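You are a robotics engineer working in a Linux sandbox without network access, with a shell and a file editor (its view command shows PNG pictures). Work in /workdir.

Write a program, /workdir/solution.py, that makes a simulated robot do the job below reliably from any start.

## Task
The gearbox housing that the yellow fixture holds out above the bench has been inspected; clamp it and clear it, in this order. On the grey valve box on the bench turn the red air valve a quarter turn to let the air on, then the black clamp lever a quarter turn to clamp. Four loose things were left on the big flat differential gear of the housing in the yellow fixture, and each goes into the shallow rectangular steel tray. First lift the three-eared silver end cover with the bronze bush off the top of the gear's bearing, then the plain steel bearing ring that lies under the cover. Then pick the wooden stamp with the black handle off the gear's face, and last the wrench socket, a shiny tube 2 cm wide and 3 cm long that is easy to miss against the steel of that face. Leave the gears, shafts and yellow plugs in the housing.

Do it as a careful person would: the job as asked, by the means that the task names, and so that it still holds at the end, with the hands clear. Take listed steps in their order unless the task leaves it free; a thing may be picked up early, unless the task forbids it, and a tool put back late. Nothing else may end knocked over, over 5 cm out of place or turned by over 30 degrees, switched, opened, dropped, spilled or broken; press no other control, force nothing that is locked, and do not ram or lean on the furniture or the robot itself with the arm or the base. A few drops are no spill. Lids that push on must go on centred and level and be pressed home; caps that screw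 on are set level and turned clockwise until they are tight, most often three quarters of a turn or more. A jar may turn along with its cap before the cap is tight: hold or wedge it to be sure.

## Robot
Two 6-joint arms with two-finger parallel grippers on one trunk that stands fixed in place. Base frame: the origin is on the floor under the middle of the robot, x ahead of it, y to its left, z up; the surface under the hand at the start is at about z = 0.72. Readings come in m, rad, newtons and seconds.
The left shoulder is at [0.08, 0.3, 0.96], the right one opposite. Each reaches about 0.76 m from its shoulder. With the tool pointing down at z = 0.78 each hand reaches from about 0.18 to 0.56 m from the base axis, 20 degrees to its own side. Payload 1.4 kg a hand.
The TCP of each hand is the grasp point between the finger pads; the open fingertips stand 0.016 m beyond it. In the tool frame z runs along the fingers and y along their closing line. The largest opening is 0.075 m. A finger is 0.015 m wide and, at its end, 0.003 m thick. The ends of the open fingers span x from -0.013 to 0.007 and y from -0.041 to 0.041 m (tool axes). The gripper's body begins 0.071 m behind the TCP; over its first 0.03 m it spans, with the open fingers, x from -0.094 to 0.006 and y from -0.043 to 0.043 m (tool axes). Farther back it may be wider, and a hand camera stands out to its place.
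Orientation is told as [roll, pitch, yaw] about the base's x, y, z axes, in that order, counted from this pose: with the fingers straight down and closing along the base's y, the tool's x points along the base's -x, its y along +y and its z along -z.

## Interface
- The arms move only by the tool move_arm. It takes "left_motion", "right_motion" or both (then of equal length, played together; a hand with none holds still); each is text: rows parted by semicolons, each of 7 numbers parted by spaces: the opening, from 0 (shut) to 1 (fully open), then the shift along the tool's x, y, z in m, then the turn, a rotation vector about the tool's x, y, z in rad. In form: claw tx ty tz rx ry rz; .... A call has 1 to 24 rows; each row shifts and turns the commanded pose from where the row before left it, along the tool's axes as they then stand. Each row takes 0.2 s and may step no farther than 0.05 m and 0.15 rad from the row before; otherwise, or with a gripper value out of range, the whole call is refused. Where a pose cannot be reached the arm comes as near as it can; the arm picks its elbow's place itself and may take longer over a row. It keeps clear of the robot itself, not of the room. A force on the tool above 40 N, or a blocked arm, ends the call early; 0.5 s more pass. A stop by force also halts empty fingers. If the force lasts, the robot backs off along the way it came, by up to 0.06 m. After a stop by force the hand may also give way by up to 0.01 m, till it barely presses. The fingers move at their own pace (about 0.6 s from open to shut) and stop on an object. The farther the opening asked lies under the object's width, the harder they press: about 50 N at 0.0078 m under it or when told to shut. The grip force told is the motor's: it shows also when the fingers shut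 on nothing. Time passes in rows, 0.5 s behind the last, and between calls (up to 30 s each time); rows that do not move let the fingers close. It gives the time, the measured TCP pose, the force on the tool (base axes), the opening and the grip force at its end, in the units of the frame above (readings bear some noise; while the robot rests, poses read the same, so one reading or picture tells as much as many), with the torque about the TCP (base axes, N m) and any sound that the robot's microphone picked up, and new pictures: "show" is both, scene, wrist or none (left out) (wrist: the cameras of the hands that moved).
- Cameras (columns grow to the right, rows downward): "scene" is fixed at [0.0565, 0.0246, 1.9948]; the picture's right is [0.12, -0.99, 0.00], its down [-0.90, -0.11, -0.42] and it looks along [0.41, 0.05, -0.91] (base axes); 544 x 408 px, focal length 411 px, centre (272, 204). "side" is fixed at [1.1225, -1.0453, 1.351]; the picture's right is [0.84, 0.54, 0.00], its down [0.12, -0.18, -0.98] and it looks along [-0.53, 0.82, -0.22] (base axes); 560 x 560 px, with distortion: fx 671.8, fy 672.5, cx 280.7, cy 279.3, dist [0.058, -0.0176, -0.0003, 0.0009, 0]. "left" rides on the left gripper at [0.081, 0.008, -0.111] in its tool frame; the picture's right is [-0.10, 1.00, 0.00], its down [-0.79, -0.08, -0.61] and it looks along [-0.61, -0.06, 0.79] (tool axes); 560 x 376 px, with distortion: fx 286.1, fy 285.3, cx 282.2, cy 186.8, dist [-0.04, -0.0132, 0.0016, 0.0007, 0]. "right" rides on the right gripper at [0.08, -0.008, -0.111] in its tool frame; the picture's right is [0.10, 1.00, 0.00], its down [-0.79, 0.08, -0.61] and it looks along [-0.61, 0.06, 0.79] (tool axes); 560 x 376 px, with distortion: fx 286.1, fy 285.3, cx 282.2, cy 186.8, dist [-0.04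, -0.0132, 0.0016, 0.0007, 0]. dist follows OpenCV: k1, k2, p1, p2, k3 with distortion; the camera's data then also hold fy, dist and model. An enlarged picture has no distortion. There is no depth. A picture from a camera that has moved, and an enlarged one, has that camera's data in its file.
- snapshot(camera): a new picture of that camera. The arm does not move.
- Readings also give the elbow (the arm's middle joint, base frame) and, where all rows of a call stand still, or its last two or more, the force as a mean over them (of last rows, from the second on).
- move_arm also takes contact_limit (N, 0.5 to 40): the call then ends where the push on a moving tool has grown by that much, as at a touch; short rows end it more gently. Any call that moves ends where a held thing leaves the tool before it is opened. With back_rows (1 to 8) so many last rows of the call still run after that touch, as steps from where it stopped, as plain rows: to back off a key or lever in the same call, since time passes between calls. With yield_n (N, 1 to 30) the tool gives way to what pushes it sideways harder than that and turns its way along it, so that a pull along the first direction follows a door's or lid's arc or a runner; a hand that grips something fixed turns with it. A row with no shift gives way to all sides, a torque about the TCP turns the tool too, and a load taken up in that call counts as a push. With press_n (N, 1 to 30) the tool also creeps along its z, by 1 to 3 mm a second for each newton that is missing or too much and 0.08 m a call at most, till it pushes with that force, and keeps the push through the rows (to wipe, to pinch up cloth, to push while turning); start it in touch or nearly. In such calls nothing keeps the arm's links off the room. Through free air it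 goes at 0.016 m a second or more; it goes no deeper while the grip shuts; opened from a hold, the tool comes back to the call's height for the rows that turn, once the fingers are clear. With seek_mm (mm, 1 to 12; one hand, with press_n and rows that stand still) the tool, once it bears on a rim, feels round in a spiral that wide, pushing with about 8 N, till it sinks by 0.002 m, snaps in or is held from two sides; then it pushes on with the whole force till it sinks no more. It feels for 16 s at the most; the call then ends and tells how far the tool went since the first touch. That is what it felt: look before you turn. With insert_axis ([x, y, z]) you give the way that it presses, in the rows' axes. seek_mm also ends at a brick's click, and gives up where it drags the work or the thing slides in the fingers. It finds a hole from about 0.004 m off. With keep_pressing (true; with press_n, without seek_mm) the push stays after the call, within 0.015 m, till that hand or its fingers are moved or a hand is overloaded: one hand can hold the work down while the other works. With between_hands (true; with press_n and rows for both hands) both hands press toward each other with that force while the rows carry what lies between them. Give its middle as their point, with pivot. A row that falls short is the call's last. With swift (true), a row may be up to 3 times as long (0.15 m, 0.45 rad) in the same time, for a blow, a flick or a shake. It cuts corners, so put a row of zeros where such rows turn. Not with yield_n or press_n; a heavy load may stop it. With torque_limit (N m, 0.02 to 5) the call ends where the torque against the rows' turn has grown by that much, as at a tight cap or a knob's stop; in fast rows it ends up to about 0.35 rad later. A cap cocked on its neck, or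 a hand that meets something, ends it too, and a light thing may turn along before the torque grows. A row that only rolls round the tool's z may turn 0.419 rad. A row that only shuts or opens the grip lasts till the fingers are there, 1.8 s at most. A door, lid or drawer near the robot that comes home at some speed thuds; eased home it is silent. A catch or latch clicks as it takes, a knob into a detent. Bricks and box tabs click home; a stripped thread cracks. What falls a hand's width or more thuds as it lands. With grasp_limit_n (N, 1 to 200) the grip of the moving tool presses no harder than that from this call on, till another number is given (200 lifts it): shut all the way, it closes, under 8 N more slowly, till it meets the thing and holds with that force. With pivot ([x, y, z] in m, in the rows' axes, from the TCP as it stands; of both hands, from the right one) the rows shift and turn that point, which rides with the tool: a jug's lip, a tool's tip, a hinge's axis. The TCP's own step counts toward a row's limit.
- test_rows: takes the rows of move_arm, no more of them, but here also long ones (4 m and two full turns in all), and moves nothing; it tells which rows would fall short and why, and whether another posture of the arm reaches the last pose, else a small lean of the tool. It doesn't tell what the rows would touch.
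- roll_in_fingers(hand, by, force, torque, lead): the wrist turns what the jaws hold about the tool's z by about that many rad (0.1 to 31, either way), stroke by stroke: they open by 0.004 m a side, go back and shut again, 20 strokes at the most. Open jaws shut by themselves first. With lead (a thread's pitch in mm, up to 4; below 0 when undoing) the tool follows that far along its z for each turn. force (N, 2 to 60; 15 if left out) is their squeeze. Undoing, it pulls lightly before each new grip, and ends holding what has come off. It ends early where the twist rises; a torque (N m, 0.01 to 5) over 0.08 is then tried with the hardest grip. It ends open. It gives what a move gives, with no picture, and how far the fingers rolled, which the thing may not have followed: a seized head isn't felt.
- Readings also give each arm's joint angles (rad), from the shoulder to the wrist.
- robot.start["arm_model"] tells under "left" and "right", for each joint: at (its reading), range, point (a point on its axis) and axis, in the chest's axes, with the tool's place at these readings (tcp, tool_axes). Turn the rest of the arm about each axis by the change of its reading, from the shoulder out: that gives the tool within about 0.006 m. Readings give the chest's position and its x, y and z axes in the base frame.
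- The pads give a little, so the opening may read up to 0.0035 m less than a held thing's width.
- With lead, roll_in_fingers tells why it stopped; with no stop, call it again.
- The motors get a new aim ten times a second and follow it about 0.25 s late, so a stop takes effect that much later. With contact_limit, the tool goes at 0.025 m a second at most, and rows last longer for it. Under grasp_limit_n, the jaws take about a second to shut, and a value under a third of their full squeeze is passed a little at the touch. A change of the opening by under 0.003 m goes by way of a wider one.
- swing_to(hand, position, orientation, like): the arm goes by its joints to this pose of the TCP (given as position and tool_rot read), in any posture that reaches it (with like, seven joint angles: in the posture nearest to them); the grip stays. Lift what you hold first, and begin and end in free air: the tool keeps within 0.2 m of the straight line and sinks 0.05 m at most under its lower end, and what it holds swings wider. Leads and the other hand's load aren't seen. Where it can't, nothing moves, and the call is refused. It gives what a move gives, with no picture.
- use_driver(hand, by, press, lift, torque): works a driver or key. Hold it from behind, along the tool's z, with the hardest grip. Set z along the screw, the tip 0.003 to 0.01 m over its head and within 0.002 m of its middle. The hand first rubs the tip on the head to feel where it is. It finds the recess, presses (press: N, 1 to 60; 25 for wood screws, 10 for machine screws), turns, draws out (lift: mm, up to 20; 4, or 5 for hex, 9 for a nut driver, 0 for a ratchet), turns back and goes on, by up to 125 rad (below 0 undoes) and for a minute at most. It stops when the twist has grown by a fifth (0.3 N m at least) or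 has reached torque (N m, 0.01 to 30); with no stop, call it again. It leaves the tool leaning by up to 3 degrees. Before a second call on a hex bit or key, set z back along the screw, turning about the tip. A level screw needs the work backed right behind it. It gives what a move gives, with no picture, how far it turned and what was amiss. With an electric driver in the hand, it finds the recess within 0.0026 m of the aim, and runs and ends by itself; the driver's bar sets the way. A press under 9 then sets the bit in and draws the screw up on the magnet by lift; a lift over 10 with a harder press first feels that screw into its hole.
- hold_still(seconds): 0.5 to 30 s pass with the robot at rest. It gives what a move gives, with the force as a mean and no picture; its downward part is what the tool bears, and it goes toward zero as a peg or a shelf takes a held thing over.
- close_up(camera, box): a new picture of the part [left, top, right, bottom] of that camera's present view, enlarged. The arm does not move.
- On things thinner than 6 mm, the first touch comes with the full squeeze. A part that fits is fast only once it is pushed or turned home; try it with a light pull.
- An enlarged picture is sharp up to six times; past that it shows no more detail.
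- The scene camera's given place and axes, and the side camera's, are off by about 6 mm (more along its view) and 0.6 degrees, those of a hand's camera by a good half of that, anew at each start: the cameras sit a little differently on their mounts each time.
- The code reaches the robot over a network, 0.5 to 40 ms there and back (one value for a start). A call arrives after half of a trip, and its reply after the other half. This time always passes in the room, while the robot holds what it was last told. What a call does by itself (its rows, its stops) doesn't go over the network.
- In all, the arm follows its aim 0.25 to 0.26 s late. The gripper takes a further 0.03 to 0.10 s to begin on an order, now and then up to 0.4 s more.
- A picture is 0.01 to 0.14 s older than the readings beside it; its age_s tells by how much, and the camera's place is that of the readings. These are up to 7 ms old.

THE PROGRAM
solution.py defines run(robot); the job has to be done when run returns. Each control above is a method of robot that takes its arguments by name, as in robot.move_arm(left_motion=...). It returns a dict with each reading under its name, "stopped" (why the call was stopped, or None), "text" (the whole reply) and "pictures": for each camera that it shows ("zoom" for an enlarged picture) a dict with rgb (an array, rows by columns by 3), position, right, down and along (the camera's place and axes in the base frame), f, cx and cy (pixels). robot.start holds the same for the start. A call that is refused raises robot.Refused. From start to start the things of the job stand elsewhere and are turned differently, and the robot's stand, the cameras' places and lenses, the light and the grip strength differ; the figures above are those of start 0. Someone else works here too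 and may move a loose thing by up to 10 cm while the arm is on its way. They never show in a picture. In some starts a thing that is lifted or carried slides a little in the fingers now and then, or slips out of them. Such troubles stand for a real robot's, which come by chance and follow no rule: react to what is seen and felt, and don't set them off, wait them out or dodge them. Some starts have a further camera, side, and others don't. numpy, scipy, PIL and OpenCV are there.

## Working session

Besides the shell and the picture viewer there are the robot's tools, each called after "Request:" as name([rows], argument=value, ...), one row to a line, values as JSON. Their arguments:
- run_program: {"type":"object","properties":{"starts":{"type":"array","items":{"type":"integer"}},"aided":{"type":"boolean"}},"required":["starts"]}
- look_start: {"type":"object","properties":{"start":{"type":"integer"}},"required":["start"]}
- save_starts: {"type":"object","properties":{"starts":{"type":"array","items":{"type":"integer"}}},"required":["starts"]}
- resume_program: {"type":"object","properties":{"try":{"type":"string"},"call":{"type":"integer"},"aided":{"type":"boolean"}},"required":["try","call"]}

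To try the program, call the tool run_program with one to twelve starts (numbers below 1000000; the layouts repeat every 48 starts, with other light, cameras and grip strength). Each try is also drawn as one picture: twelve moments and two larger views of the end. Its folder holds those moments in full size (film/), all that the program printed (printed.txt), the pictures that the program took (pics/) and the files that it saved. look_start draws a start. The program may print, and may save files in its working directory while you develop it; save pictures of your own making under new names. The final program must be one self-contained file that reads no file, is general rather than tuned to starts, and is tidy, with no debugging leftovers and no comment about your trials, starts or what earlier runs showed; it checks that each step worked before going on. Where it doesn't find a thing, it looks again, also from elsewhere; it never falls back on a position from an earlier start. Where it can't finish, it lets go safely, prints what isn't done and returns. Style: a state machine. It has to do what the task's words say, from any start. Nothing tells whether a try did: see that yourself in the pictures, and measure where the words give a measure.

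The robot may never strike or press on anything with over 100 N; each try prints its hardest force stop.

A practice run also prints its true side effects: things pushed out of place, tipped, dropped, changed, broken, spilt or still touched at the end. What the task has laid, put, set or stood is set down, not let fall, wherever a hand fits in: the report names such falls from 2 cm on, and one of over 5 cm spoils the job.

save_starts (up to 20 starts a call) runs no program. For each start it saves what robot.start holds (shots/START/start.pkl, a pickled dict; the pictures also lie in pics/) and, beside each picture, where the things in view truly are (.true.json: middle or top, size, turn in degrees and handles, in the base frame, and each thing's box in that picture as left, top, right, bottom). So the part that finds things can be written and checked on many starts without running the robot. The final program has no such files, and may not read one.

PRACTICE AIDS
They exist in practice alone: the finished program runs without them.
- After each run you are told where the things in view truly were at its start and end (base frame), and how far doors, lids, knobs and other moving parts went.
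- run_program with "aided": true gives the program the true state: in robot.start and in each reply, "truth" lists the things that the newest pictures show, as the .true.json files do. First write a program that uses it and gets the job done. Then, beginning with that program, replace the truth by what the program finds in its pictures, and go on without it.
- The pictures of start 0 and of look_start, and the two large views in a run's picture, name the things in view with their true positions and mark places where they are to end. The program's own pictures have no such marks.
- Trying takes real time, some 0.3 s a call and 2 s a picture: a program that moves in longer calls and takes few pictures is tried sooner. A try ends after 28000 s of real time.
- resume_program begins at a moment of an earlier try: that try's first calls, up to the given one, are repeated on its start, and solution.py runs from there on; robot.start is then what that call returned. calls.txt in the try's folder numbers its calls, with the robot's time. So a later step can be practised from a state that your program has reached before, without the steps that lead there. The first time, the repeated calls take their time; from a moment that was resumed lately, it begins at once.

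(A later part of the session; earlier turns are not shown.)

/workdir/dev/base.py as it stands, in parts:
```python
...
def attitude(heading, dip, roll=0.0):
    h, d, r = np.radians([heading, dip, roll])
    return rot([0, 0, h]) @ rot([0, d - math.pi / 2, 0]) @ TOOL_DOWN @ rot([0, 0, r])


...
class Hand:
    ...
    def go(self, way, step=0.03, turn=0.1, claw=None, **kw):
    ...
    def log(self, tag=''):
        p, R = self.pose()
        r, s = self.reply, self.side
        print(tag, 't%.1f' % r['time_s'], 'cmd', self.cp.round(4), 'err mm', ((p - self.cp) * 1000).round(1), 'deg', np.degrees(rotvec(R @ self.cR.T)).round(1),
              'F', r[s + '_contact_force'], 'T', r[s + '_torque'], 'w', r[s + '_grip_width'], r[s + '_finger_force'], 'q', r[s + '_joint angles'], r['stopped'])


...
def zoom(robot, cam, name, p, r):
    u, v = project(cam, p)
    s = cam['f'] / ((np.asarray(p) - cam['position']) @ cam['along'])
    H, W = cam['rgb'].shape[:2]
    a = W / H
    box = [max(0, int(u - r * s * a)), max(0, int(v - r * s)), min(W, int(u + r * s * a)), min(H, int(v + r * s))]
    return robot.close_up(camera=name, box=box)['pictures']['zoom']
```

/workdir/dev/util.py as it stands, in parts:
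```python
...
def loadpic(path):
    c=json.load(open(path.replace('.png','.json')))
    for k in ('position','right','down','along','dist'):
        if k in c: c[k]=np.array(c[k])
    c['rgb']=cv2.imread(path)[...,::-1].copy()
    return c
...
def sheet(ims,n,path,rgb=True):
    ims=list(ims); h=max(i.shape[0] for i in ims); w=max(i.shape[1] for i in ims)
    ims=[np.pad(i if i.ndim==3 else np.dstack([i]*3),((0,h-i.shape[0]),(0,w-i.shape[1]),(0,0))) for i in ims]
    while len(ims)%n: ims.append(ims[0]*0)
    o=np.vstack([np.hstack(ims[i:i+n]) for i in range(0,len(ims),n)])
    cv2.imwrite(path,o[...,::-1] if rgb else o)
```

```bash
cd /workdir/dev; grep -E "^(b|\[)" ../runs/007_start0/printed.txt | cut -c1-400; ls ../runs/007_start0/pics | grep png; python3 -c "
from util import *
f=sorted(glob.glob('../runs/007_start0/pics/*_left.png'))[1:]
sheet([cv2.resize(loadpic(x)['rgb'],None,fx=1.4,fy=1.4,interpolation=cv2.INTER_CUBIC) for x in f],2,'/tmp/v/a.png')
f=sorted(glob.glob('../runs/007_start0/pics/*_zoom.png'))
sheet([loadpic(x)['rgb'] for x in f[:2]+f[4:]],3,'/tmp/v/b.png')
"
```

```text
[ 0.08976626 -0.22367168  2.12623057  1.0651269   1.586434    0.08844369]
[ 0.11138209 -0.39997745  1.71929739  1.21425639  1.63468932  0.09138496]
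[ 0.11767632 -0.17650214  1.01451715  1.43426133  1.66096176  0.07585535]
[-0.11865389  0.20791753  0.55597416  1.39915971  1.25054618 -0.20880724]
b t9.3 cmd [0.4338 0.3008 1.27  ] err mm [-1.5 -0.2  1.9] deg [ 0.  -0.6  0.2] F [-3.1, -2.5, -7.0] T [0.02, -0.04, 0.09] w 0.0754 0.1 q [-0.119, 0.183, 0.0, 0.592, 1.375, 1.253, -0.206] None
[('red air valve', None), ('black clamp lever', None), ('bearing end cover', None), ('steel drip tray', None), ('bearing outer ring', None), ('inspection stamp', None), ('socket', None), ('bronze bush', None), ('differential gear', None), ('short-pinion output shaft', None), ('plugs drawer', None), ('wide-gear output shaft', None), ('bolts drawer', None), ('gearbox housing', None), ('yellow dust p
[-0.06107844  0.19870545  0.77438333  1.07263993  1.28171664 -0.14560952]
b t10.5 cmd [0.4918 0.2852 1.26  ] err mm [-3.3  1.   1.4] deg [ 0.  -0.1 -0.1] F [-3.2, 1.3, -2.6] T [0.03, 0.01, -0.05] w 0.0754 0.1 q [-0.066, 0.188, 0.0, 0.78, 1.077, 1.276, -0.15] None
[('red air valve', None), ('black clamp lever', None), ('bearing end cover', None), ('steel drip tray', None), ('bearing outer ring', None), ('inspection stamp', None), ('socket', None), ('bronze bush', None), ('differential gear', None), ('short-pinion output shaft', None), ('wide-gear output shaft', None), ('gearbox housing', None), ('yellow dust plug', None), ('plugs drawer', None), ('input sha
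[-0.03348924  0.17355378  0.97888437  0.78173063  1.29387584 -0.10360121]
b t11.6 cmd [0.5304 0.2749 1.25  ] err mm [ 0.5  1.3 -3.2] deg [0.4 0.5 0. ] F [5.6, 1.5, 6.3] T [0.05, 0.08, -0.04] w 0.0754 0.1 q [-0.037, 0.178, 0.0, 0.977, 0.789, 1.293, -0.112] None
[('red air valve', None), ('black clamp lever', None), ('bearing end cover', None), ('steel drip tray', None), ('bearing outer ring', None), ('inspection stamp', None), ('socket', None), ('bronze bush', None), ('differential gear', None), ('short-pinion output shaft', None), ('wide-gear output shaft', None), ('gearbox housing', None), ('yellow dust plug', None), ('input shaft', None), ('yellow dus
[-0.01671536  0.14404428  1.19272362  0.48765607  1.3008784  -0.06904146]
b t12.6 cmd [0.5594 0.2671 1.235 ] err mm [ 1.1  1.9 -3.5] deg [ 0.2  0.8 -0. ] F [0.2, 0.6, 0.7] T [0.01, 0.07, -0.03] w 0.0754 0.0 q [-0.023, 0.155, 0.0, 1.182, 0.504, 1.295, -0.075] None
[('red air valve', None), ('black clamp lever', None), ('bearing end cover', None), ('steel drip tray', None), ('bearing outer ring', None), ('inspection stamp', None), ('socket', None), ('bronze bush', None), ('differential gear', None), ('short-pinion output shaft', None), ('wide-gear output shaft', None), ('gearbox housing', None), ('input shaft', None), ('yellow dust plug', None), ('yellow dus
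[{'name': 'red air valve', 'centre': [0.58, -0.146, 0.794], 'handles': [[0.58, -0.166, 0.799]], 'moves': 'turns', 'axis': [0.0, 0.0, 1.0], 'pivot': [0.58, -0.13, 0.775], 'now': 0.0, 'shut_open': [0.0, 90.0]}, {'name': 'black clamp lever', 'centre': [0.596, -0.255, 0.794], 'handles': [[0.616, -0.255, 0.799]], 'moves': 'turns', 'axis': [0.0, 0.0, 1.0], 'pivot': [0.58, -0.255, 0.775], 'now': 90.0, 's
000_left.png
000_right.png
000_scene.png
000_side.png
001_zoom.png
002_zoom.png
006_left.png
006_scene.png
010_left.png
010_scene.png
011_zoom.png
012_zoom.png
013_left.png
013_scene.png
014_zoom.png
015_zoom.png
016_left.png
016_scene.png
017_zoom.png
018_zoom.png
019_left.png
019_scene.png
020_zoom.png
021_zoom.png
```

View /tmp/v/a.png

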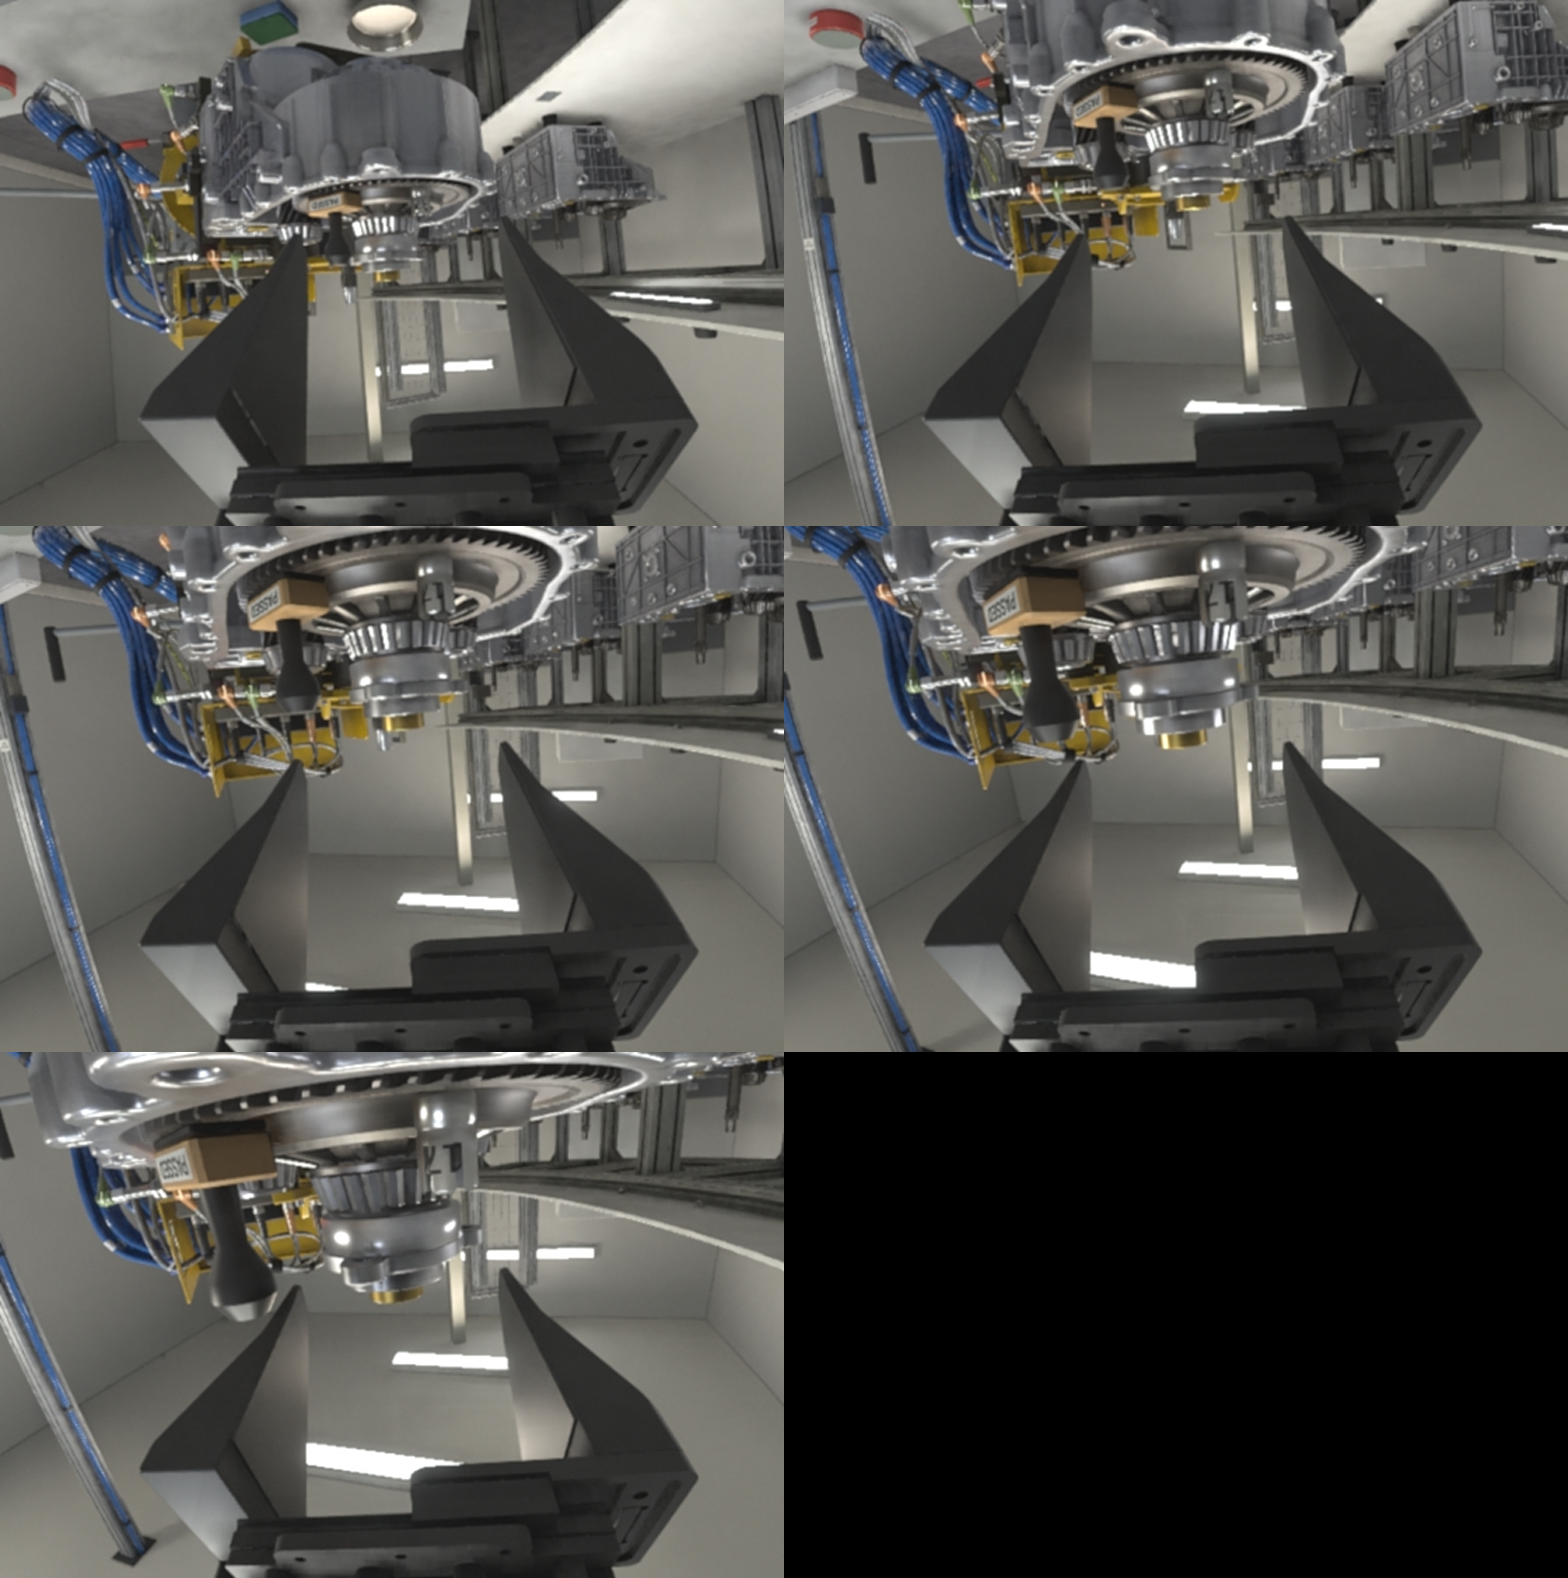

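View /tmp/v/b.png

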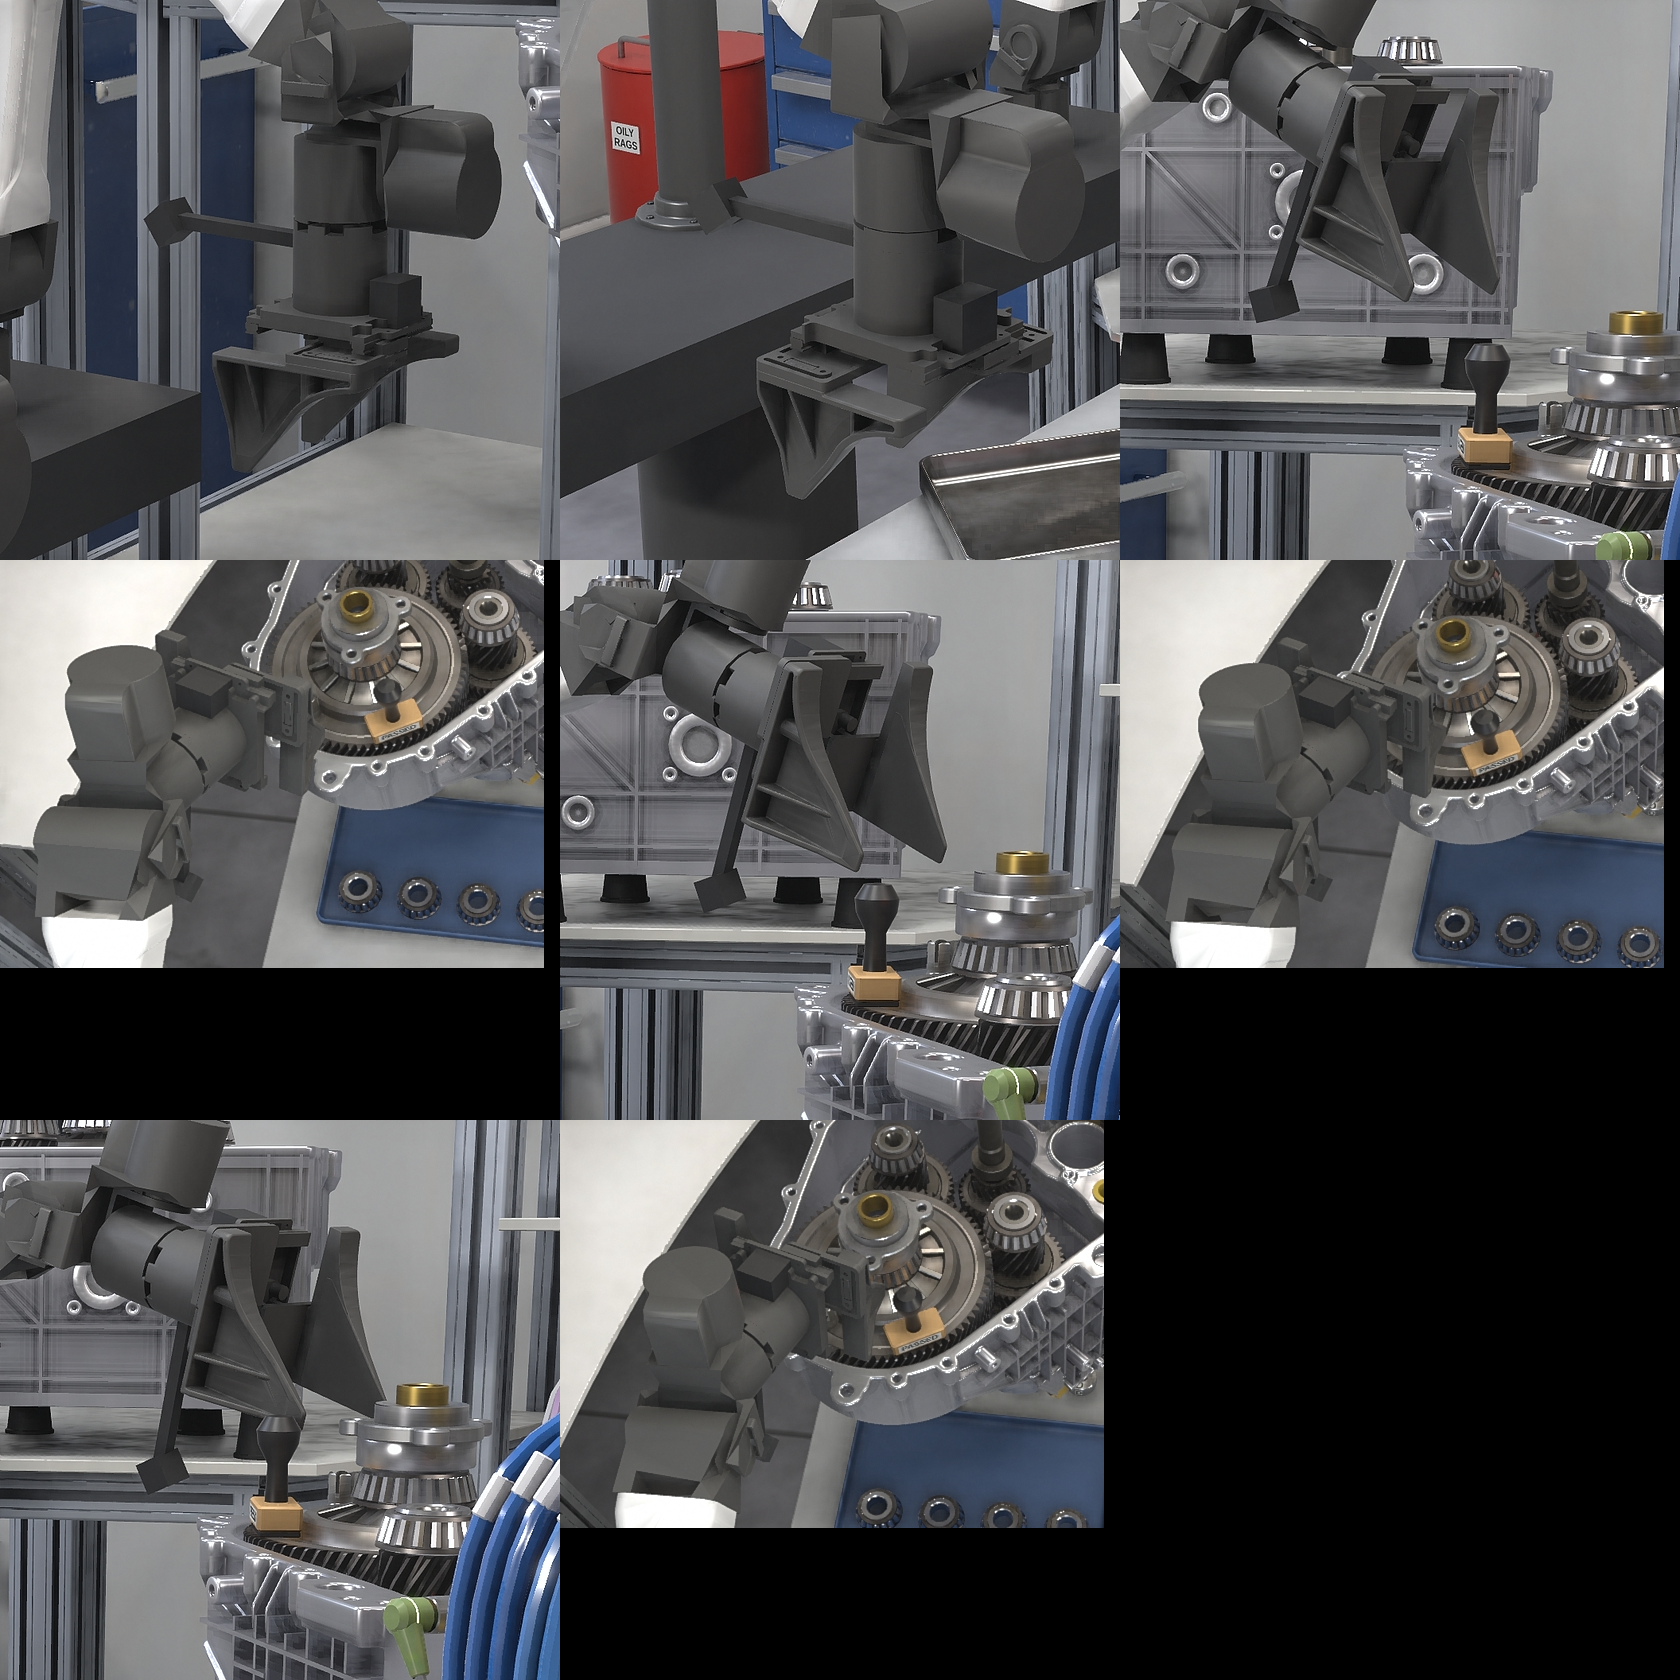

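```bash
cd /workdir/dev; cat > e2.py <<'E'
def run(robot):
    np.set_printoptions(suppress=True, linewidth=200)
    T={t['name']:t for t in robot.start['truth']}
    P=robot.start['pictures']
    L=Hand(robot,'left')
    L.go([([0.46,0.2,0.86],attitude(-15,45)),([0.49,0.19,0.83],attitude(-15,22))],show='scene'); L.log('a')
    for i in range(9):
        L.go([(L.cp+[0,0,-0.008],L.cR)]); L.log('down')
        if L.reply['stopped'] or L.reply['left_contact_force'][2]>20: break
    zoom(robot,P['side'],'side',L.cp+[-0.05,0,0.0],0.15)
    L.go([(L.cp+[0,0,0.06],L.cR),([0.3,0.3,0.89],attitude(0,90))])
    H=Hand(robot,'right')
    def state():
        t={t['name']:t for t in H.reply.get('truth',[])}
        print('   ',[(k,t[k]['now']) for k in ('red air valve','black clamp lever') if k in t])
    for name,a0,a1,hd in (('red air valve',-90,0,18),('black clamp lever',0,-90,0)):
        pv=np.array(T[name]['pivot']); s=np.sign(a1-a0)
        R=attitude(hd,58)
        def at(a,z): return np.array([pv[0]+0.045*math.cos(math.radians(a)),pv[1]+0.045*math.sin(math.radians(a)),z])-R[:,2]*0.012
        H.go([(at(a0-s*35,0.86),R)],claw=0,show='both'); H.log('over')
        H.go([(at(a0-s*35,0.79),R)],show='both'); H.log('down')
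        zoom(robot,P['side'],'side',pv,0.1)
        for a in np.arange(a0-s*20,a1+s*9,s*10):
            H.go([(at(a,0.79),R)],step=0.01,show='wrist'); H.log('%d'%a); state()
            if 'sound' in H.reply['text']: print(H.reply['text'])
            if H.reply['stopped']: break
        zoom(robot,P['side'],'side',pv,0.1)
        H.go([(at(a1-s*30,0.79),R),(at(a1-s*30,0.87),R)],show='both'); state()
    H.go([([0.4,-0.4,0.9],attitude(0,80))],show='both'); state()
    zoom(robot,P['scene'],'scene',pv+[0,0.06,0],0.12)
    zoom(robot,P['scene'],'scene',T['socket']['centre']+np.array([0.15,-0.1,0]),0.25)
E
cat base.py e2.py > ../solution.py
```

```text
(no output)
```

Request:
run_program(starts=[0], aided=true)

```text
start 0: the program ran to its end; ended at 43 s after 49 calls; force stops 0; side effects: none; picture: runs/008_start0/film.png
truly, at the start (base frame, m): red air valve middle [0.58, -0.146, 0.794], turned to 0.0 degrees (shut 0.0, open 90.0); black clamp lever middle [0.596, -0.255, 0.794], turned to 90.0 degrees (shut 0.0, open 90.0); bearing end cover middle [0.63, 0.246, 1.227], turned -90.0 degrees; steel drip tray middle [0.365, -0.03, 0.732], turned -38.0 degrees; bearing outer ring middle [0.627, 0.249, 1.209], turned -90.0 degrees; inspection stamp middle [0.558, 0.208, 1.195], turned -59.0 degrees; socket middle [0.565, 0.29, 1.175], turned -90.0 degrees; taper roller bearing middle [0.56, 0.31, 0.735], turned -90.0 degrees; taper roller bearing middle [0.56, 0.23, 0.735], turned -60.0 degrees; taper roller bearing middle [0.56, 0.15, 0.735], turned -30.0 degrees; blue parts tray middle [0.61, 0.19, 0.729], turned -90.0 degrees; plugs drawer middle [0.386, -0.07, 0.597], slid to 0.0 (shut 0.0, open 0.36); taper roller bearing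 middle [0.56, 0.07, 0.735], turned 0.0 degrees; bolts drawer middle [0.386, -0.57, 0.597], slid to 0.0 (shut 0.0, open 0.36); differential gear middle [0.627, 0.249, 1.111], turned -39.0 degrees; gauge plunger middle [0.64, -0.63, 0.801], slid to -0.0 (shut 0.0, open 0.037)
truly, at the end (base frame, m): red air valve middle [0.596, -0.13, 0.794], turned to 88.8 degrees (shut 0.0, open 90.0); black clamp lever middle [0.58, -0.271, 0.794], turned to -0.0 degrees (shut 0.0, open 90.0); bearing end cover middle [0.63, 0.246, 1.227], turned -90.0 degrees; steel drip tray middle [0.365, -0.03, 0.732], turned -38.0 degrees; bearing outer ring middle [0.627, 0.249, 1.209], turned -90.0 degrees; inspection stamp middle [0.558, 0.209, 1.195], turned -59.0 degrees; socket middle [0.565, 0.29, 1.175], turned -90.0 degrees; taper roller bearing middle [0.56, 0.31, 0.735], turned -90.0 degrees; taper roller bearing middle [0.56, 0.23, 0.735], turned -60.0 degrees; gauge power key middle [0.628, -0.63, 0.855], slid to -0.0 (shut 0.0, open 0.002); taper roller bearing middle [0.56, 0.15, 0.735], turned -30.0 degrees; bolts drawer middle [0.386, -0.57, 0.597], slid to 0.0 (shut 0.0, open 0.36); gauge plunger middle [0.64, -0.63, 0.801], slid to -0.0 (shut 0.0, open 0.037); blue parts tray middle [0.61, 0.19, 0.729], turned -90.0 degrees; gauge lifting lever middle [0.645, -0.674, 0.858], turned to -0.0 degrees (shut 0.0, open 60.0); taper roller bearing middle [0.56, 0.07, 0.735], turned 0.0 degrees
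truly, parts that move: red air valve turns from 0 (shut) to 90 (open) degrees: 0 at the start, 0 to 88.8 on the way, 88.8 at the end; black clamp lever turns from 0 (shut) to 90 (open) degrees: 90 at the start, -0 to 90 on the way, -0 at the end; plugs drawer slides from 0 (shut) to 360 (open) mm: 0 at the start, 0 to 0 on the way, 0 at the end; bolts drawer slides from 0 (shut) to 360 (open) mm: 0 at the start, 0 to 0 on the way, 0 at the end; gauge plunger slides from 0 (shut) to 37 (open) mm: -0 at the start, -0 to -0 on the way, -0 at the end; gauge lifting lever turns from 0 (shut) to 60 (open) degrees: -0 at the start, -0 to -0 on the way, -0 at the end; gauge power key slides from 0 (shut) to 2 (open) mm: -0 at the start, -0 to -0 on the way, -0 at the end
0.02, -0.09] w 0.0 34.6 q [0.105, 0.932, 0.0, 1.23, 0.417, 1.602, 0.089] None
    [('red air valve', 88.8), ('black clamp lever', 89.9)]
-10 t33.0 cmd [ 0.618  -0.2628  0.8002] err mm [-0.7 19.9  4.2] deg [ 2.2 -0.2  1.5] F [-1.4, 3.0, 1.0] T [-0.13, -0.01, -0.16] w 0.0 34.9 q [0.098, 0.932, 0.0, 1.229, 0.417, 1.578, 0.08] None
    [('red air valve', 88.8), ('black clamp lever', 89.9)]
-20 t33.7 cmd [ 0.6159 -0.2704  0.8002] err mm [ 1.4 27.   4.5] deg [ 3.1 -0.4  2.1] F [5.5, 6.1, 2.1] T [-0.17, 0.11, -0.14] w 0.0 34.8 q [0.091, 0.927, 0.0, 1.237, 0.408, 1.553, 0.073] None
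    [('red air valve', 88.8), ('black clamp lever', 89.9)]
-30 t34.5 cmd [ 0.6126 -0.2775  0.8002] err mm [ 4.7 33.6  5.3] deg [ 4.  -1.4  2.8] F [9.0, 5.8, 1.1] T [-0.2, 0.06, -0.15] w 0.0 34.5 q [0.084, 0.913, 0.0, 1.271, 0.372, 1.532, 0.066] None
    [('red air valve', 88.8), ('black clamp lever', 89.7)]
-40 t35.2 cmd [ 0.6081 -0.2839  0.8002] err mm [ 8.9 39.3  5.8] deg [ 4.9 -2.3  3.5] F [7.7, 7.4, 0.8] T [-0.16, 0.1, -0.18] w 0.0 34.7 q [0.077, 0.897, 0.0, 1.304, 0.337, 1.511, 0.059] None
    [('red air valve', 88.8), ('black clamp lever', 89.4)]
-50 t35.9 cmd [ 0.6026 -0.2895  0.8002] err mm [13.8 43.6  7.2] deg [ 5.6 -3.2  3.9] F [8.6, 8.3, 0.0] T [-0.17, 0.12, -0.17] w 0.0 34.9 q [0.07, 0.883, 0.0, 1.335, 0.304, 1.492, 0.054] None
    [('red air valve', 88.8), ('black clamp lever', 88.5)]
-60 t36.7 cmd [ 0.5961 -0.294   0.8002] err mm [17.6 33.7 10.4] deg [ 5.1 -4.2  3.2] F [8.9, 3.4, 0.3] T [0.12, 0.0, -0.01] w 0.0 34.4 q [0.045, 0.85, 0.0, 1.388, 0.269, 1.492, 0.04] None
    [('red air valve', 88.8), ('black clamp lever', 56.2)]
-70 t37.4 cmd [ 0.589  -0.2973  0.8002] err mm [21.8 31.5 10.8] deg [ 4.7 -5.1  3.2] F [8.4, 4.6, -1.7] T [0.05, 0.0, 0.01] w 0.0 34.9 q [0.037, 0.829, 0.0, 1.433, 0.23, 1.494, 0.03] None
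    [('red air valve', 88.8), ('black clamp lever', 42.2)]
-80 t38.2 cmd [ 0.5815 -0.2993  0.8002] err mm [23.2 26.9 11.1] deg [ 4.3 -5.4  2.9] F [9.9, 4.5, -0.9] T [0.05, 0.04, 0.0] w 0.0 35.0 q [0.026, 0.803, 0.0, 1.482, 0.202, 1.497, 0.023] None
    [('red air valve', 88.8), ('black clamp lever', 20.0)]
-90 t38.9 cmd [ 0.5736 -0.3     0.8002] err mm [22.5 19.9 12.3] deg [ 3.2 -5.3  2. ] F [8.2, 3.6, -0.4] T [0.07, 0.11, 0.01] w 0.0 35.0 q [0.019, 0.77, 0.0, 1.534, 0.185, 1.517, 0.017] None
    [('red air valve', 88.8), ('black clamp lever', -0.0)]
    [('red air valve', 88.8), ('black clamp lever', -0.0)]
    [('red air valve', 88.8), ('black clamp lever', -0.0)]
```

```bash
cd /workdir; cat $(ls -d runs/* | tail -1)/printed.txt | cut -c1-260
```

```text
a t3.4 cmd [0.49 0.19 0.83] err mm [1.7 1.8 3.9] deg [-0.  -0.4  0.2] F [-1.8, 0.1, 4.3] T [0.05, 0.1, 0.03] w 0.0754 0.1 q [0.239, 0.469, 0.0, 2.512, -1.033, 1.553, -0.009] None
down t4.1 cmd [0.49  0.19  0.822] err mm [0.4 1.2 1.6] deg [ 0.1 -0.   0.2] F [2.2, 1.9, -0.9] T [0.04, 0.0, -0.05] w 0.0754 0.0 q [0.243, 0.51, 0.0, 2.513, -1.068, 1.555, -0.007] None
down t4.8 cmd [0.49  0.19  0.814] err mm [-0.5  1.6  1.2] deg [0.1 0.2 0. ] F [-1.4, 0.5, 2.4] T [0.06, 0.09, -0.03] w 0.0754 0.0 q [0.243, 0.545, 0.0, 2.512, -1.098, 1.557, -0.007] None
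down t5.6 cmd [0.49  0.19  0.806] err mm [-1.3  1.6  0.5] deg [0.2 0.4 0.1] F [-3.4, 1.7, 4.4] T [0.01, 0.07, 0.01] w 0.0754 0.0 q [0.243, 0.581, 0.0, 2.512, -1.131, 1.557, -0.007] None
down t6.3 cmd [0.49  0.19  0.798] err mm [-1.5  1.5  0.9] deg [0.1 0.3 0. ] F [-2.0, 1.2, 2.5] T [0.02, 0.12, -0.04] w 0.0754 0.1 q [0.244, 0.618, 0.0, 2.508, -1.166, 1.557, -0.007] None
down t7.0 cmd [0.49 0.19 0.79] err mm [-1.8  1.5  0.8] deg [0.2 0.4 0. ] F [-3.2, 0.8, 4.3] T [0.0, 0.11, -0.02] w 0.0754 0.0 q [0.244, 0.656, 0.0, 2.505, -1.199, 1.557, -0.007] None
down t7.8 cmd [0.49  0.19  0.782] err mm [-0.9  1.4  1.9] deg [0.1 0.2 0.1] F [-1.5, 0.3, 4.3] T [0.0, 0.13, 0.0] w 0.0754 0.1 q [0.243, 0.693, 0.0, 2.498, -1.23, 1.557, -0.007] None
down t8.5 cmd [0.49  0.19  0.774] err mm [-1.5  0.9  1.1] deg [0.2 0.4 0.1] F [-1.0, -0.3, 3.8] T [0.03, 0.05, -0.05] w 0.0754 0.2 q [0.244, 0.731, 0.0, 2.489, -1.258, 1.557, -0.007] None
down t9.2 cmd [0.49  0.19  0.766] err mm [-1.3  1.1  1.4] deg [0.2 0.4 0.1] F [-4.1, 1.6, 6.1] T [0.11, 0.62, -0.09] w 0.0754 0.0 q [0.244, 0.77, 0.0, 2.48, -1.288, 1.557, -0.007] None
down t10.0 cmd [0.49  0.19  0.758] err mm [-1.6  1.1  9.1] deg [0.2 0.3 0.1] F [-4.6, 1.8, 19.2] T [0.86, 3.15, -0.06] w 0.0754 0.1 q [0.244, 0.771, 0.0, 2.48, -1.292, 1.559, -0.007] None
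over t15.5 cmd [ 0.5481 -0.1688  0.8702] err mm [-2.9 -3.1  2. ] deg [-0.2  0.1 -0.5] F [-10.2, -3.1, 0.0] T [-0.06, 0.05, -0.02] w 0.0 34.7 q [0.255, 0.614, 0.0, 1.503, 0.469, 1.546, -0.045] None
down t16.6 cmd [ 0.5481 -0.1688  0.8002] err mm [ 2.8 -2.3  7.3] deg [-0.  -0.6 -0.6] F [1.3, 0.2, 2.9] T [-0.05, 0.15, -0.04] w 0.0 34.3 q [0.253, 0.726, 0.0, 1.599, 0.248, 1.546, -0.045] None
-110 t17.6 cmd [ 0.5586 -0.1743  0.8002] err mm [-0.7  0.9  3.9] deg [ 0.  -0.5 -0.3] F [-6.3, -2.1, 1.0] T [-0.02, -0.08, -0.06] w 0.0 34.3 q [0.243, 0.756, 0.0, 1.56, 0.26, 1.538, -0.058] None
    [('red air valve', 0.0), ('black clamp lever', 90.0)]
-100 t18.4 cmd [ 0.5661 -0.1763  0.8002] err mm [-8.   2.3  4. ] deg [0.1 1.  0.1] F [-8.7, -0.2, 2.5] T [-0.03, -0.17, -0.05] w 0.0 34.1 q [0.239, 0.771, 0.0, 1.52, 0.311, 1.525, -0.063] None
    [('red air valve', 0.0), ('black clamp lever', 90.0)]
-90 t19.1 cmd [ 0.574  -0.177   0.8002] err mm [-14.1   2.6   3.8] deg [-0.1  2.4  0.2] F [-13.7, -3.2, 3.9] T [0.06, -0.15, -0.01] w 0.0 34.0 q [0.236, 0.794, 0.0, 1.471, 0.361, 1.518, -0.066] None
    [('red air valve', 2.1), ('black clamp lever', 90.0)]
-80 t19.9 cmd [ 0.5818 -0.1763  0.8002] err mm [-11.7   1.9   4.1] deg [0.  1.9 0.2] F [-7.8, -0.4, 3.0] T [0.02, -0.03, -0.04] w 0.0 35.0 q [0.23, 0.824, 0.0, 1.417, 0.375, 1.517, -0.07] None
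    [('red air valve', 15.3), ('black clamp lever', 90.0)]
-70 t20.6 cmd [ 0.5893 -0.1743  0.8002] err mm [-10.2   1.6   4.1] deg [0.1 1.7 0.1] F [-13.0, -2.2, 3.6] T [0.08, -0.16, 0.04] w 0.0 34.7 q [0.23, 0.855, 0.0, 1.36, 0.398, 1.518, -0.07] None
    [('red air valve', 28.2), ('black clamp lever', 90.0)]
-60 t21.4 cmd [ 0.5965 -0.1709  0.8002] err mm [-11.3   0.9   4. ] deg [0.  1.9 0.2] F [-14.1, -2.4, 4.2] T [0.07, -0.14, -0.01] w 0.0 34.4 q [0.232, 0.885, 0.0, 1.306, 0.428, 1.518, -0.07] None
    [('red air valve', 38.3), ('black clamp lever', 90.0)]
-50 t22.1 cmd [ 0.6029 -0.1664  0.8002] err mm [-7.2 -0.3  3.4] deg [0.1 1.3 0.3] F [-8.2, -1.8, 1.1] T [0.03, 0.04, 0.05] w 0.0 35.2 q [0.234, 0.922, 0.0, 1.241, 0.442, 1.518, -0.068] None
    [('red air valve', 52.6), ('black clamp lever', 90.0)]
-40 t22.9 cmd [ 0.6084 -0.1609  0.8002] err mm [-7.2 -2.4  2.7] deg [0.1 1.3 0.4] F [-7.2, -2.5, 0.8] T [0.07, 0.03, 0.1] w 0.0 35.2 q [0.239, 0.949, 0.0, 1.192, 0.464, 1.524, -0.066] None
    [('red air valve', 58.6), ('black clamp lever', 90.0)]
-30 t23.6 cmd [ 0.6129 -0.1545  0.8002] err mm [-8.5 -4.9  2.8] deg [-0.4  1.5  0.2] F [-8.9, -3.0, 1.6] T [0.09, -0.16, 0.06] w 0.0 35.1 q [0.246, 0.972, 0.0, 1.143, 0.496, 1.534, -0.059] None
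    [('red air valve', 64.1), ('black clamp lever', 90.0)]
-20 t24.3 cmd [ 0.6162 -0.1474  0.8002] err mm [-8.2 -7.1  2.8] deg [-0.8  1.6 -0.2] F [-11.4, -5.2, 2.1] T [0.1, -0.09, 0.06] w 0.0 35.2 q [0.257, 0.997, 0.0, 1.098, 0.52, 1.546, -0.051] None
    [('red air valve', 71.1), ('black clamp lever', 90.0)]
-10 t25.1 cmd [ 0.6183 -0.1398  0.8002] err mm [-6. -8.  3.] deg [-1.   1.3 -0.2] F [-9.8, -3.7, 1.7] T [0.01, 0.12, 0.03] w 0.0 34.9 q [0.269, 1.021, 0.0, 1.051, 0.538, 1.557, -0.04] None
    [('red air valve', 80.1), ('black clamp lever', 90.0)]
0 t25.8 cmd [ 0.619  -0.132   0.8002] err mm [-4.6 -9.2  3. ] deg [-1.1  1.1 -0.4] F [-8.3, -4.3, 1.1] T [-0.04, 0.11, 0.03] w 0.0 35.0 q [0.281, 1.038, 0.0, 1.019, 0.548, 1.569, -0.03] None
    [('red air valve', 87.6), ('black clamp lever', 90.0)]
    [('red air valve', 88.8), ('black clamp lever', 90.0)]
over t28.6 cmd [ 0.6105 -0.2292  0.8702] err mm [-2.4  2.5 -9.3] deg [-0.2  1.2  0.7] F [0.0, -0.5, -1.3] T [0.04, -0.01, 0.12] w 0.0 34.3 q [0.145, 0.857, 0.0, 1.124, 0.627, 1.641, 0.113] None
down t29.7 cmd [ 0.6105 -0.2292  0.8002] err mm [1.7 0.9 8.1] deg [ 0.1 -0.6  0.6] F [0.2, 0.4, 1.9] T [0.0, 0.1, 0.06] w 0.0 34.8 q [0.141, 0.909, 0.0, 1.255, 0.412, 1.642, 0.112] None
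20 t30.7 cmd [ 0.6159 -0.2396  0.8002] err mm [-0.5  1.6  2.7] deg [-0.  -0.4 -0.1] F [-7.1, -1.7, 0.5] T [0.02, -0.06, -0.11] w 0.0 35.4 q [0.124, 0.929, 0.0, 1.239, 0.41, 1.641, 0.106] None
    [('red air valve', 88.8), ('black clamp lever', 90.0)]
10 t31.5 cmd [ 0.618  -0.2472  0.8002] err mm [-1.3  5.6  3.7] deg [ 0.3 -0.4  0.1] F [-7.5, 0.7, 0.7] T [-0.04, -0.06, -0.1] w 0.0 34.7 q [0.113, 0.932, 0.0, 1.23, 0.415, 1.623, 0.096] None
    [('red air valve', 88.8), ('black clamp lever', 89.9)]
0 t32.2 cmd [ 0.6186 -0.255   0.8002] err mm [-1.5 12.6  4. ] deg [ 1.2 -0.3  0.8] F [-6.5, 1.5, 0.6] T [-0.04, -0.02, -0.09] w 0.0 34.6 q [0.105, 0.932, 0.0, 1.23, 0.417, 1.602, 0.089] None
    [('red air valve', 88.8), ('black clamp lever', 89.9)]
-10 t33.0 cmd [ 0.618  -0.2628  0.8002] err mm [-0.7 19.9  4.2] deg [ 2.2 -0.2  1.5] F [-1.4, 3.0, 1.0] T [-0.13, -0.01, -0.16] w 0.0 34.9 q [0.098, 0.932, 0.0, 1.229, 0.417, 1.578, 0.08] None
    [('red air valve', 88.8), ('black clamp lever', 89.9)]
-20 t33.7 cmd [ 0.6159 -0.2704  0.8002] err mm [ 1.4 27.   4.5] deg [ 3.1 -0.4  2.1] F [5.5, 6.1, 2.1] T [-0.17, 0.11, -0.14] w 0.0 34.8 q [0.091, 0.927, 0.0, 1.237, 0.408, 1.553, 0.073] None
    [('red air valve', 88.8), ('black clamp lever', 89.9)]
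-30 t34.5 cmd [ 0.6126 -0.2775  0.8002] err mm [ 4.7 33.6  5.3] deg [ 4.  -1.4  2.8] F [9.0, 5.8, 1.1] T [-0.2, 0.06, -0.15] w 0.0 34.5 q [0.084, 0.913, 0.0, 1.271, 0.372, 1.532, 0.066] None
    [('red air valve', 88.8), ('black clamp lever', 89.7)]
-40 t35.2 cmd [ 0.6081 -0.2839  0.8002] err mm [ 8.9 39.3  5.8] deg [ 4.9 -2.3  3.5] F [7.7, 7.4, 0.8] T [-0.16, 0.1, -0.18] w 0.0 34.7 q [0.077, 0.897, 0.0, 1.304, 0.337, 1.511, 0.059] None
    [('red air valve', 88.8), ('black clamp lever', 89.4)]
-50 t35.9 cmd [ 0.6026 -0.2895  0.8002] err mm [13.8 43.6  7.2] deg [ 5.6 -3.2  3.9] F [8.6, 8.3, 0.0] T [-0.17, 0.12, -0.17] w 0.0 34.9 q [0.07, 0.883, 0.0, 1.335, 0.304, 1.492, 0.054] None
    [('red air valve', 88.8), ('black clamp lever', 88.5)]
-60 t36.7 cmd [ 0.5961 -0.294   0.8002] err mm [17.6 33.7 10.4] deg [ 5.1 -4.2  3.2] F [8.9, 3.4, 0.3] T [0.12, 0.0, -0.01] w 0.0 34.4 q [0.045, 0.85, 0.0, 1.388, 0.269, 1.492, 0.04] None
    [('red air valve', 88.8), ('black clamp lever', 56.2)]
-70 t37.4 cmd [ 0.589  -0.2973  0.8002] err mm [21.8 31.5 10.8] deg [ 4.7 -5.1  3.2] F [8.4, 4.6, -1.7] T [0.05, 0.0, 0.01] w 0.0 34.9 q [0.037, 0.829, 0.0, 1.433, 0.23, 1.494, 0.03] None
    [('red air valve', 88.8), ('black clamp lever', 42.2)]
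-80 t38.2 cmd [ 0.5815 -0.2993  0.8002] err mm [23.2 26.9 11.1] deg [ 4.3 -5.4  2.9] F [9.9, 4.5, -0.9] T [0.05, 0.04, 0.0] w 0.0 35.0 q [0.026, 0.803, 0.0, 1.482, 0.202, 1.497, 0.023] None
    [('red air valve', 88.8), ('black clamp lever', 20.0)]
-90 t38.9 cmd [ 0.5736 -0.3     0.8002] err mm [22.5 19.9 12.3] deg [ 3.2 -5.3  2. ] F [8.2, 3.6, -0.4] T [0.07, 0.11, 0.01] w 0.0 35.0 q [0.019, 0.77, 0.0, 1.534, 0.185, 1.517, 0.017] None
    [('red air valve', 88.8), ('black clamp lever', -0.0)]
    [('red air valve', 88.8), ('black clamp lever', -0.0)]
    [('red air valve', 88.8), ('black clamp lever', -0.0)]
```

```bash
cd /workdir/dev; python3 -c "
from util import *
f=sorted(glob.glob('../runs/008_start0/pics/*_right.png'))[1:]
print([x[-13:] for x in f])
sel=[f[i] for i in (0,1,8,11,13,14,15,16,19,22,24,28)]
ims=[]
for x in sel:
    im=loadpic(x)['rgb'][::-1,::-1].copy(); cv2.putText(im,x[-13:],(5,20),0,0.6,(255,0,0),2); ims.append(im)
sheet(ims,3,'/tmp/v/a.png')
f=sorted(glob.glob('../runs/008_start0/pics/*_zoom.png'))
sheet([loadpic(x)['rgb'] for x in f[:6]],3,'/tmp/v/b.png')
"
```

```text
['015_right.png', '016_right.png', '018_right.png', '019_right.png', '020_right.png', '021_right.png', '022_right.png', '023_right.png', '024_right.png', '026_right.png', '027_right.png', '028_right.png', '029_right.png', '030_right.png', '032_right.png', '033_right.png', '034_right.png', '036_right.png', '037_right.png', '038_right.png', '039_right.png', '040_right.png', '041_right.png', '042_right.png', '044_right.png', '045_right.png', '046_right.png', '047_right.png', '048_right.png', '050_right.png', '051_right.png']
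```

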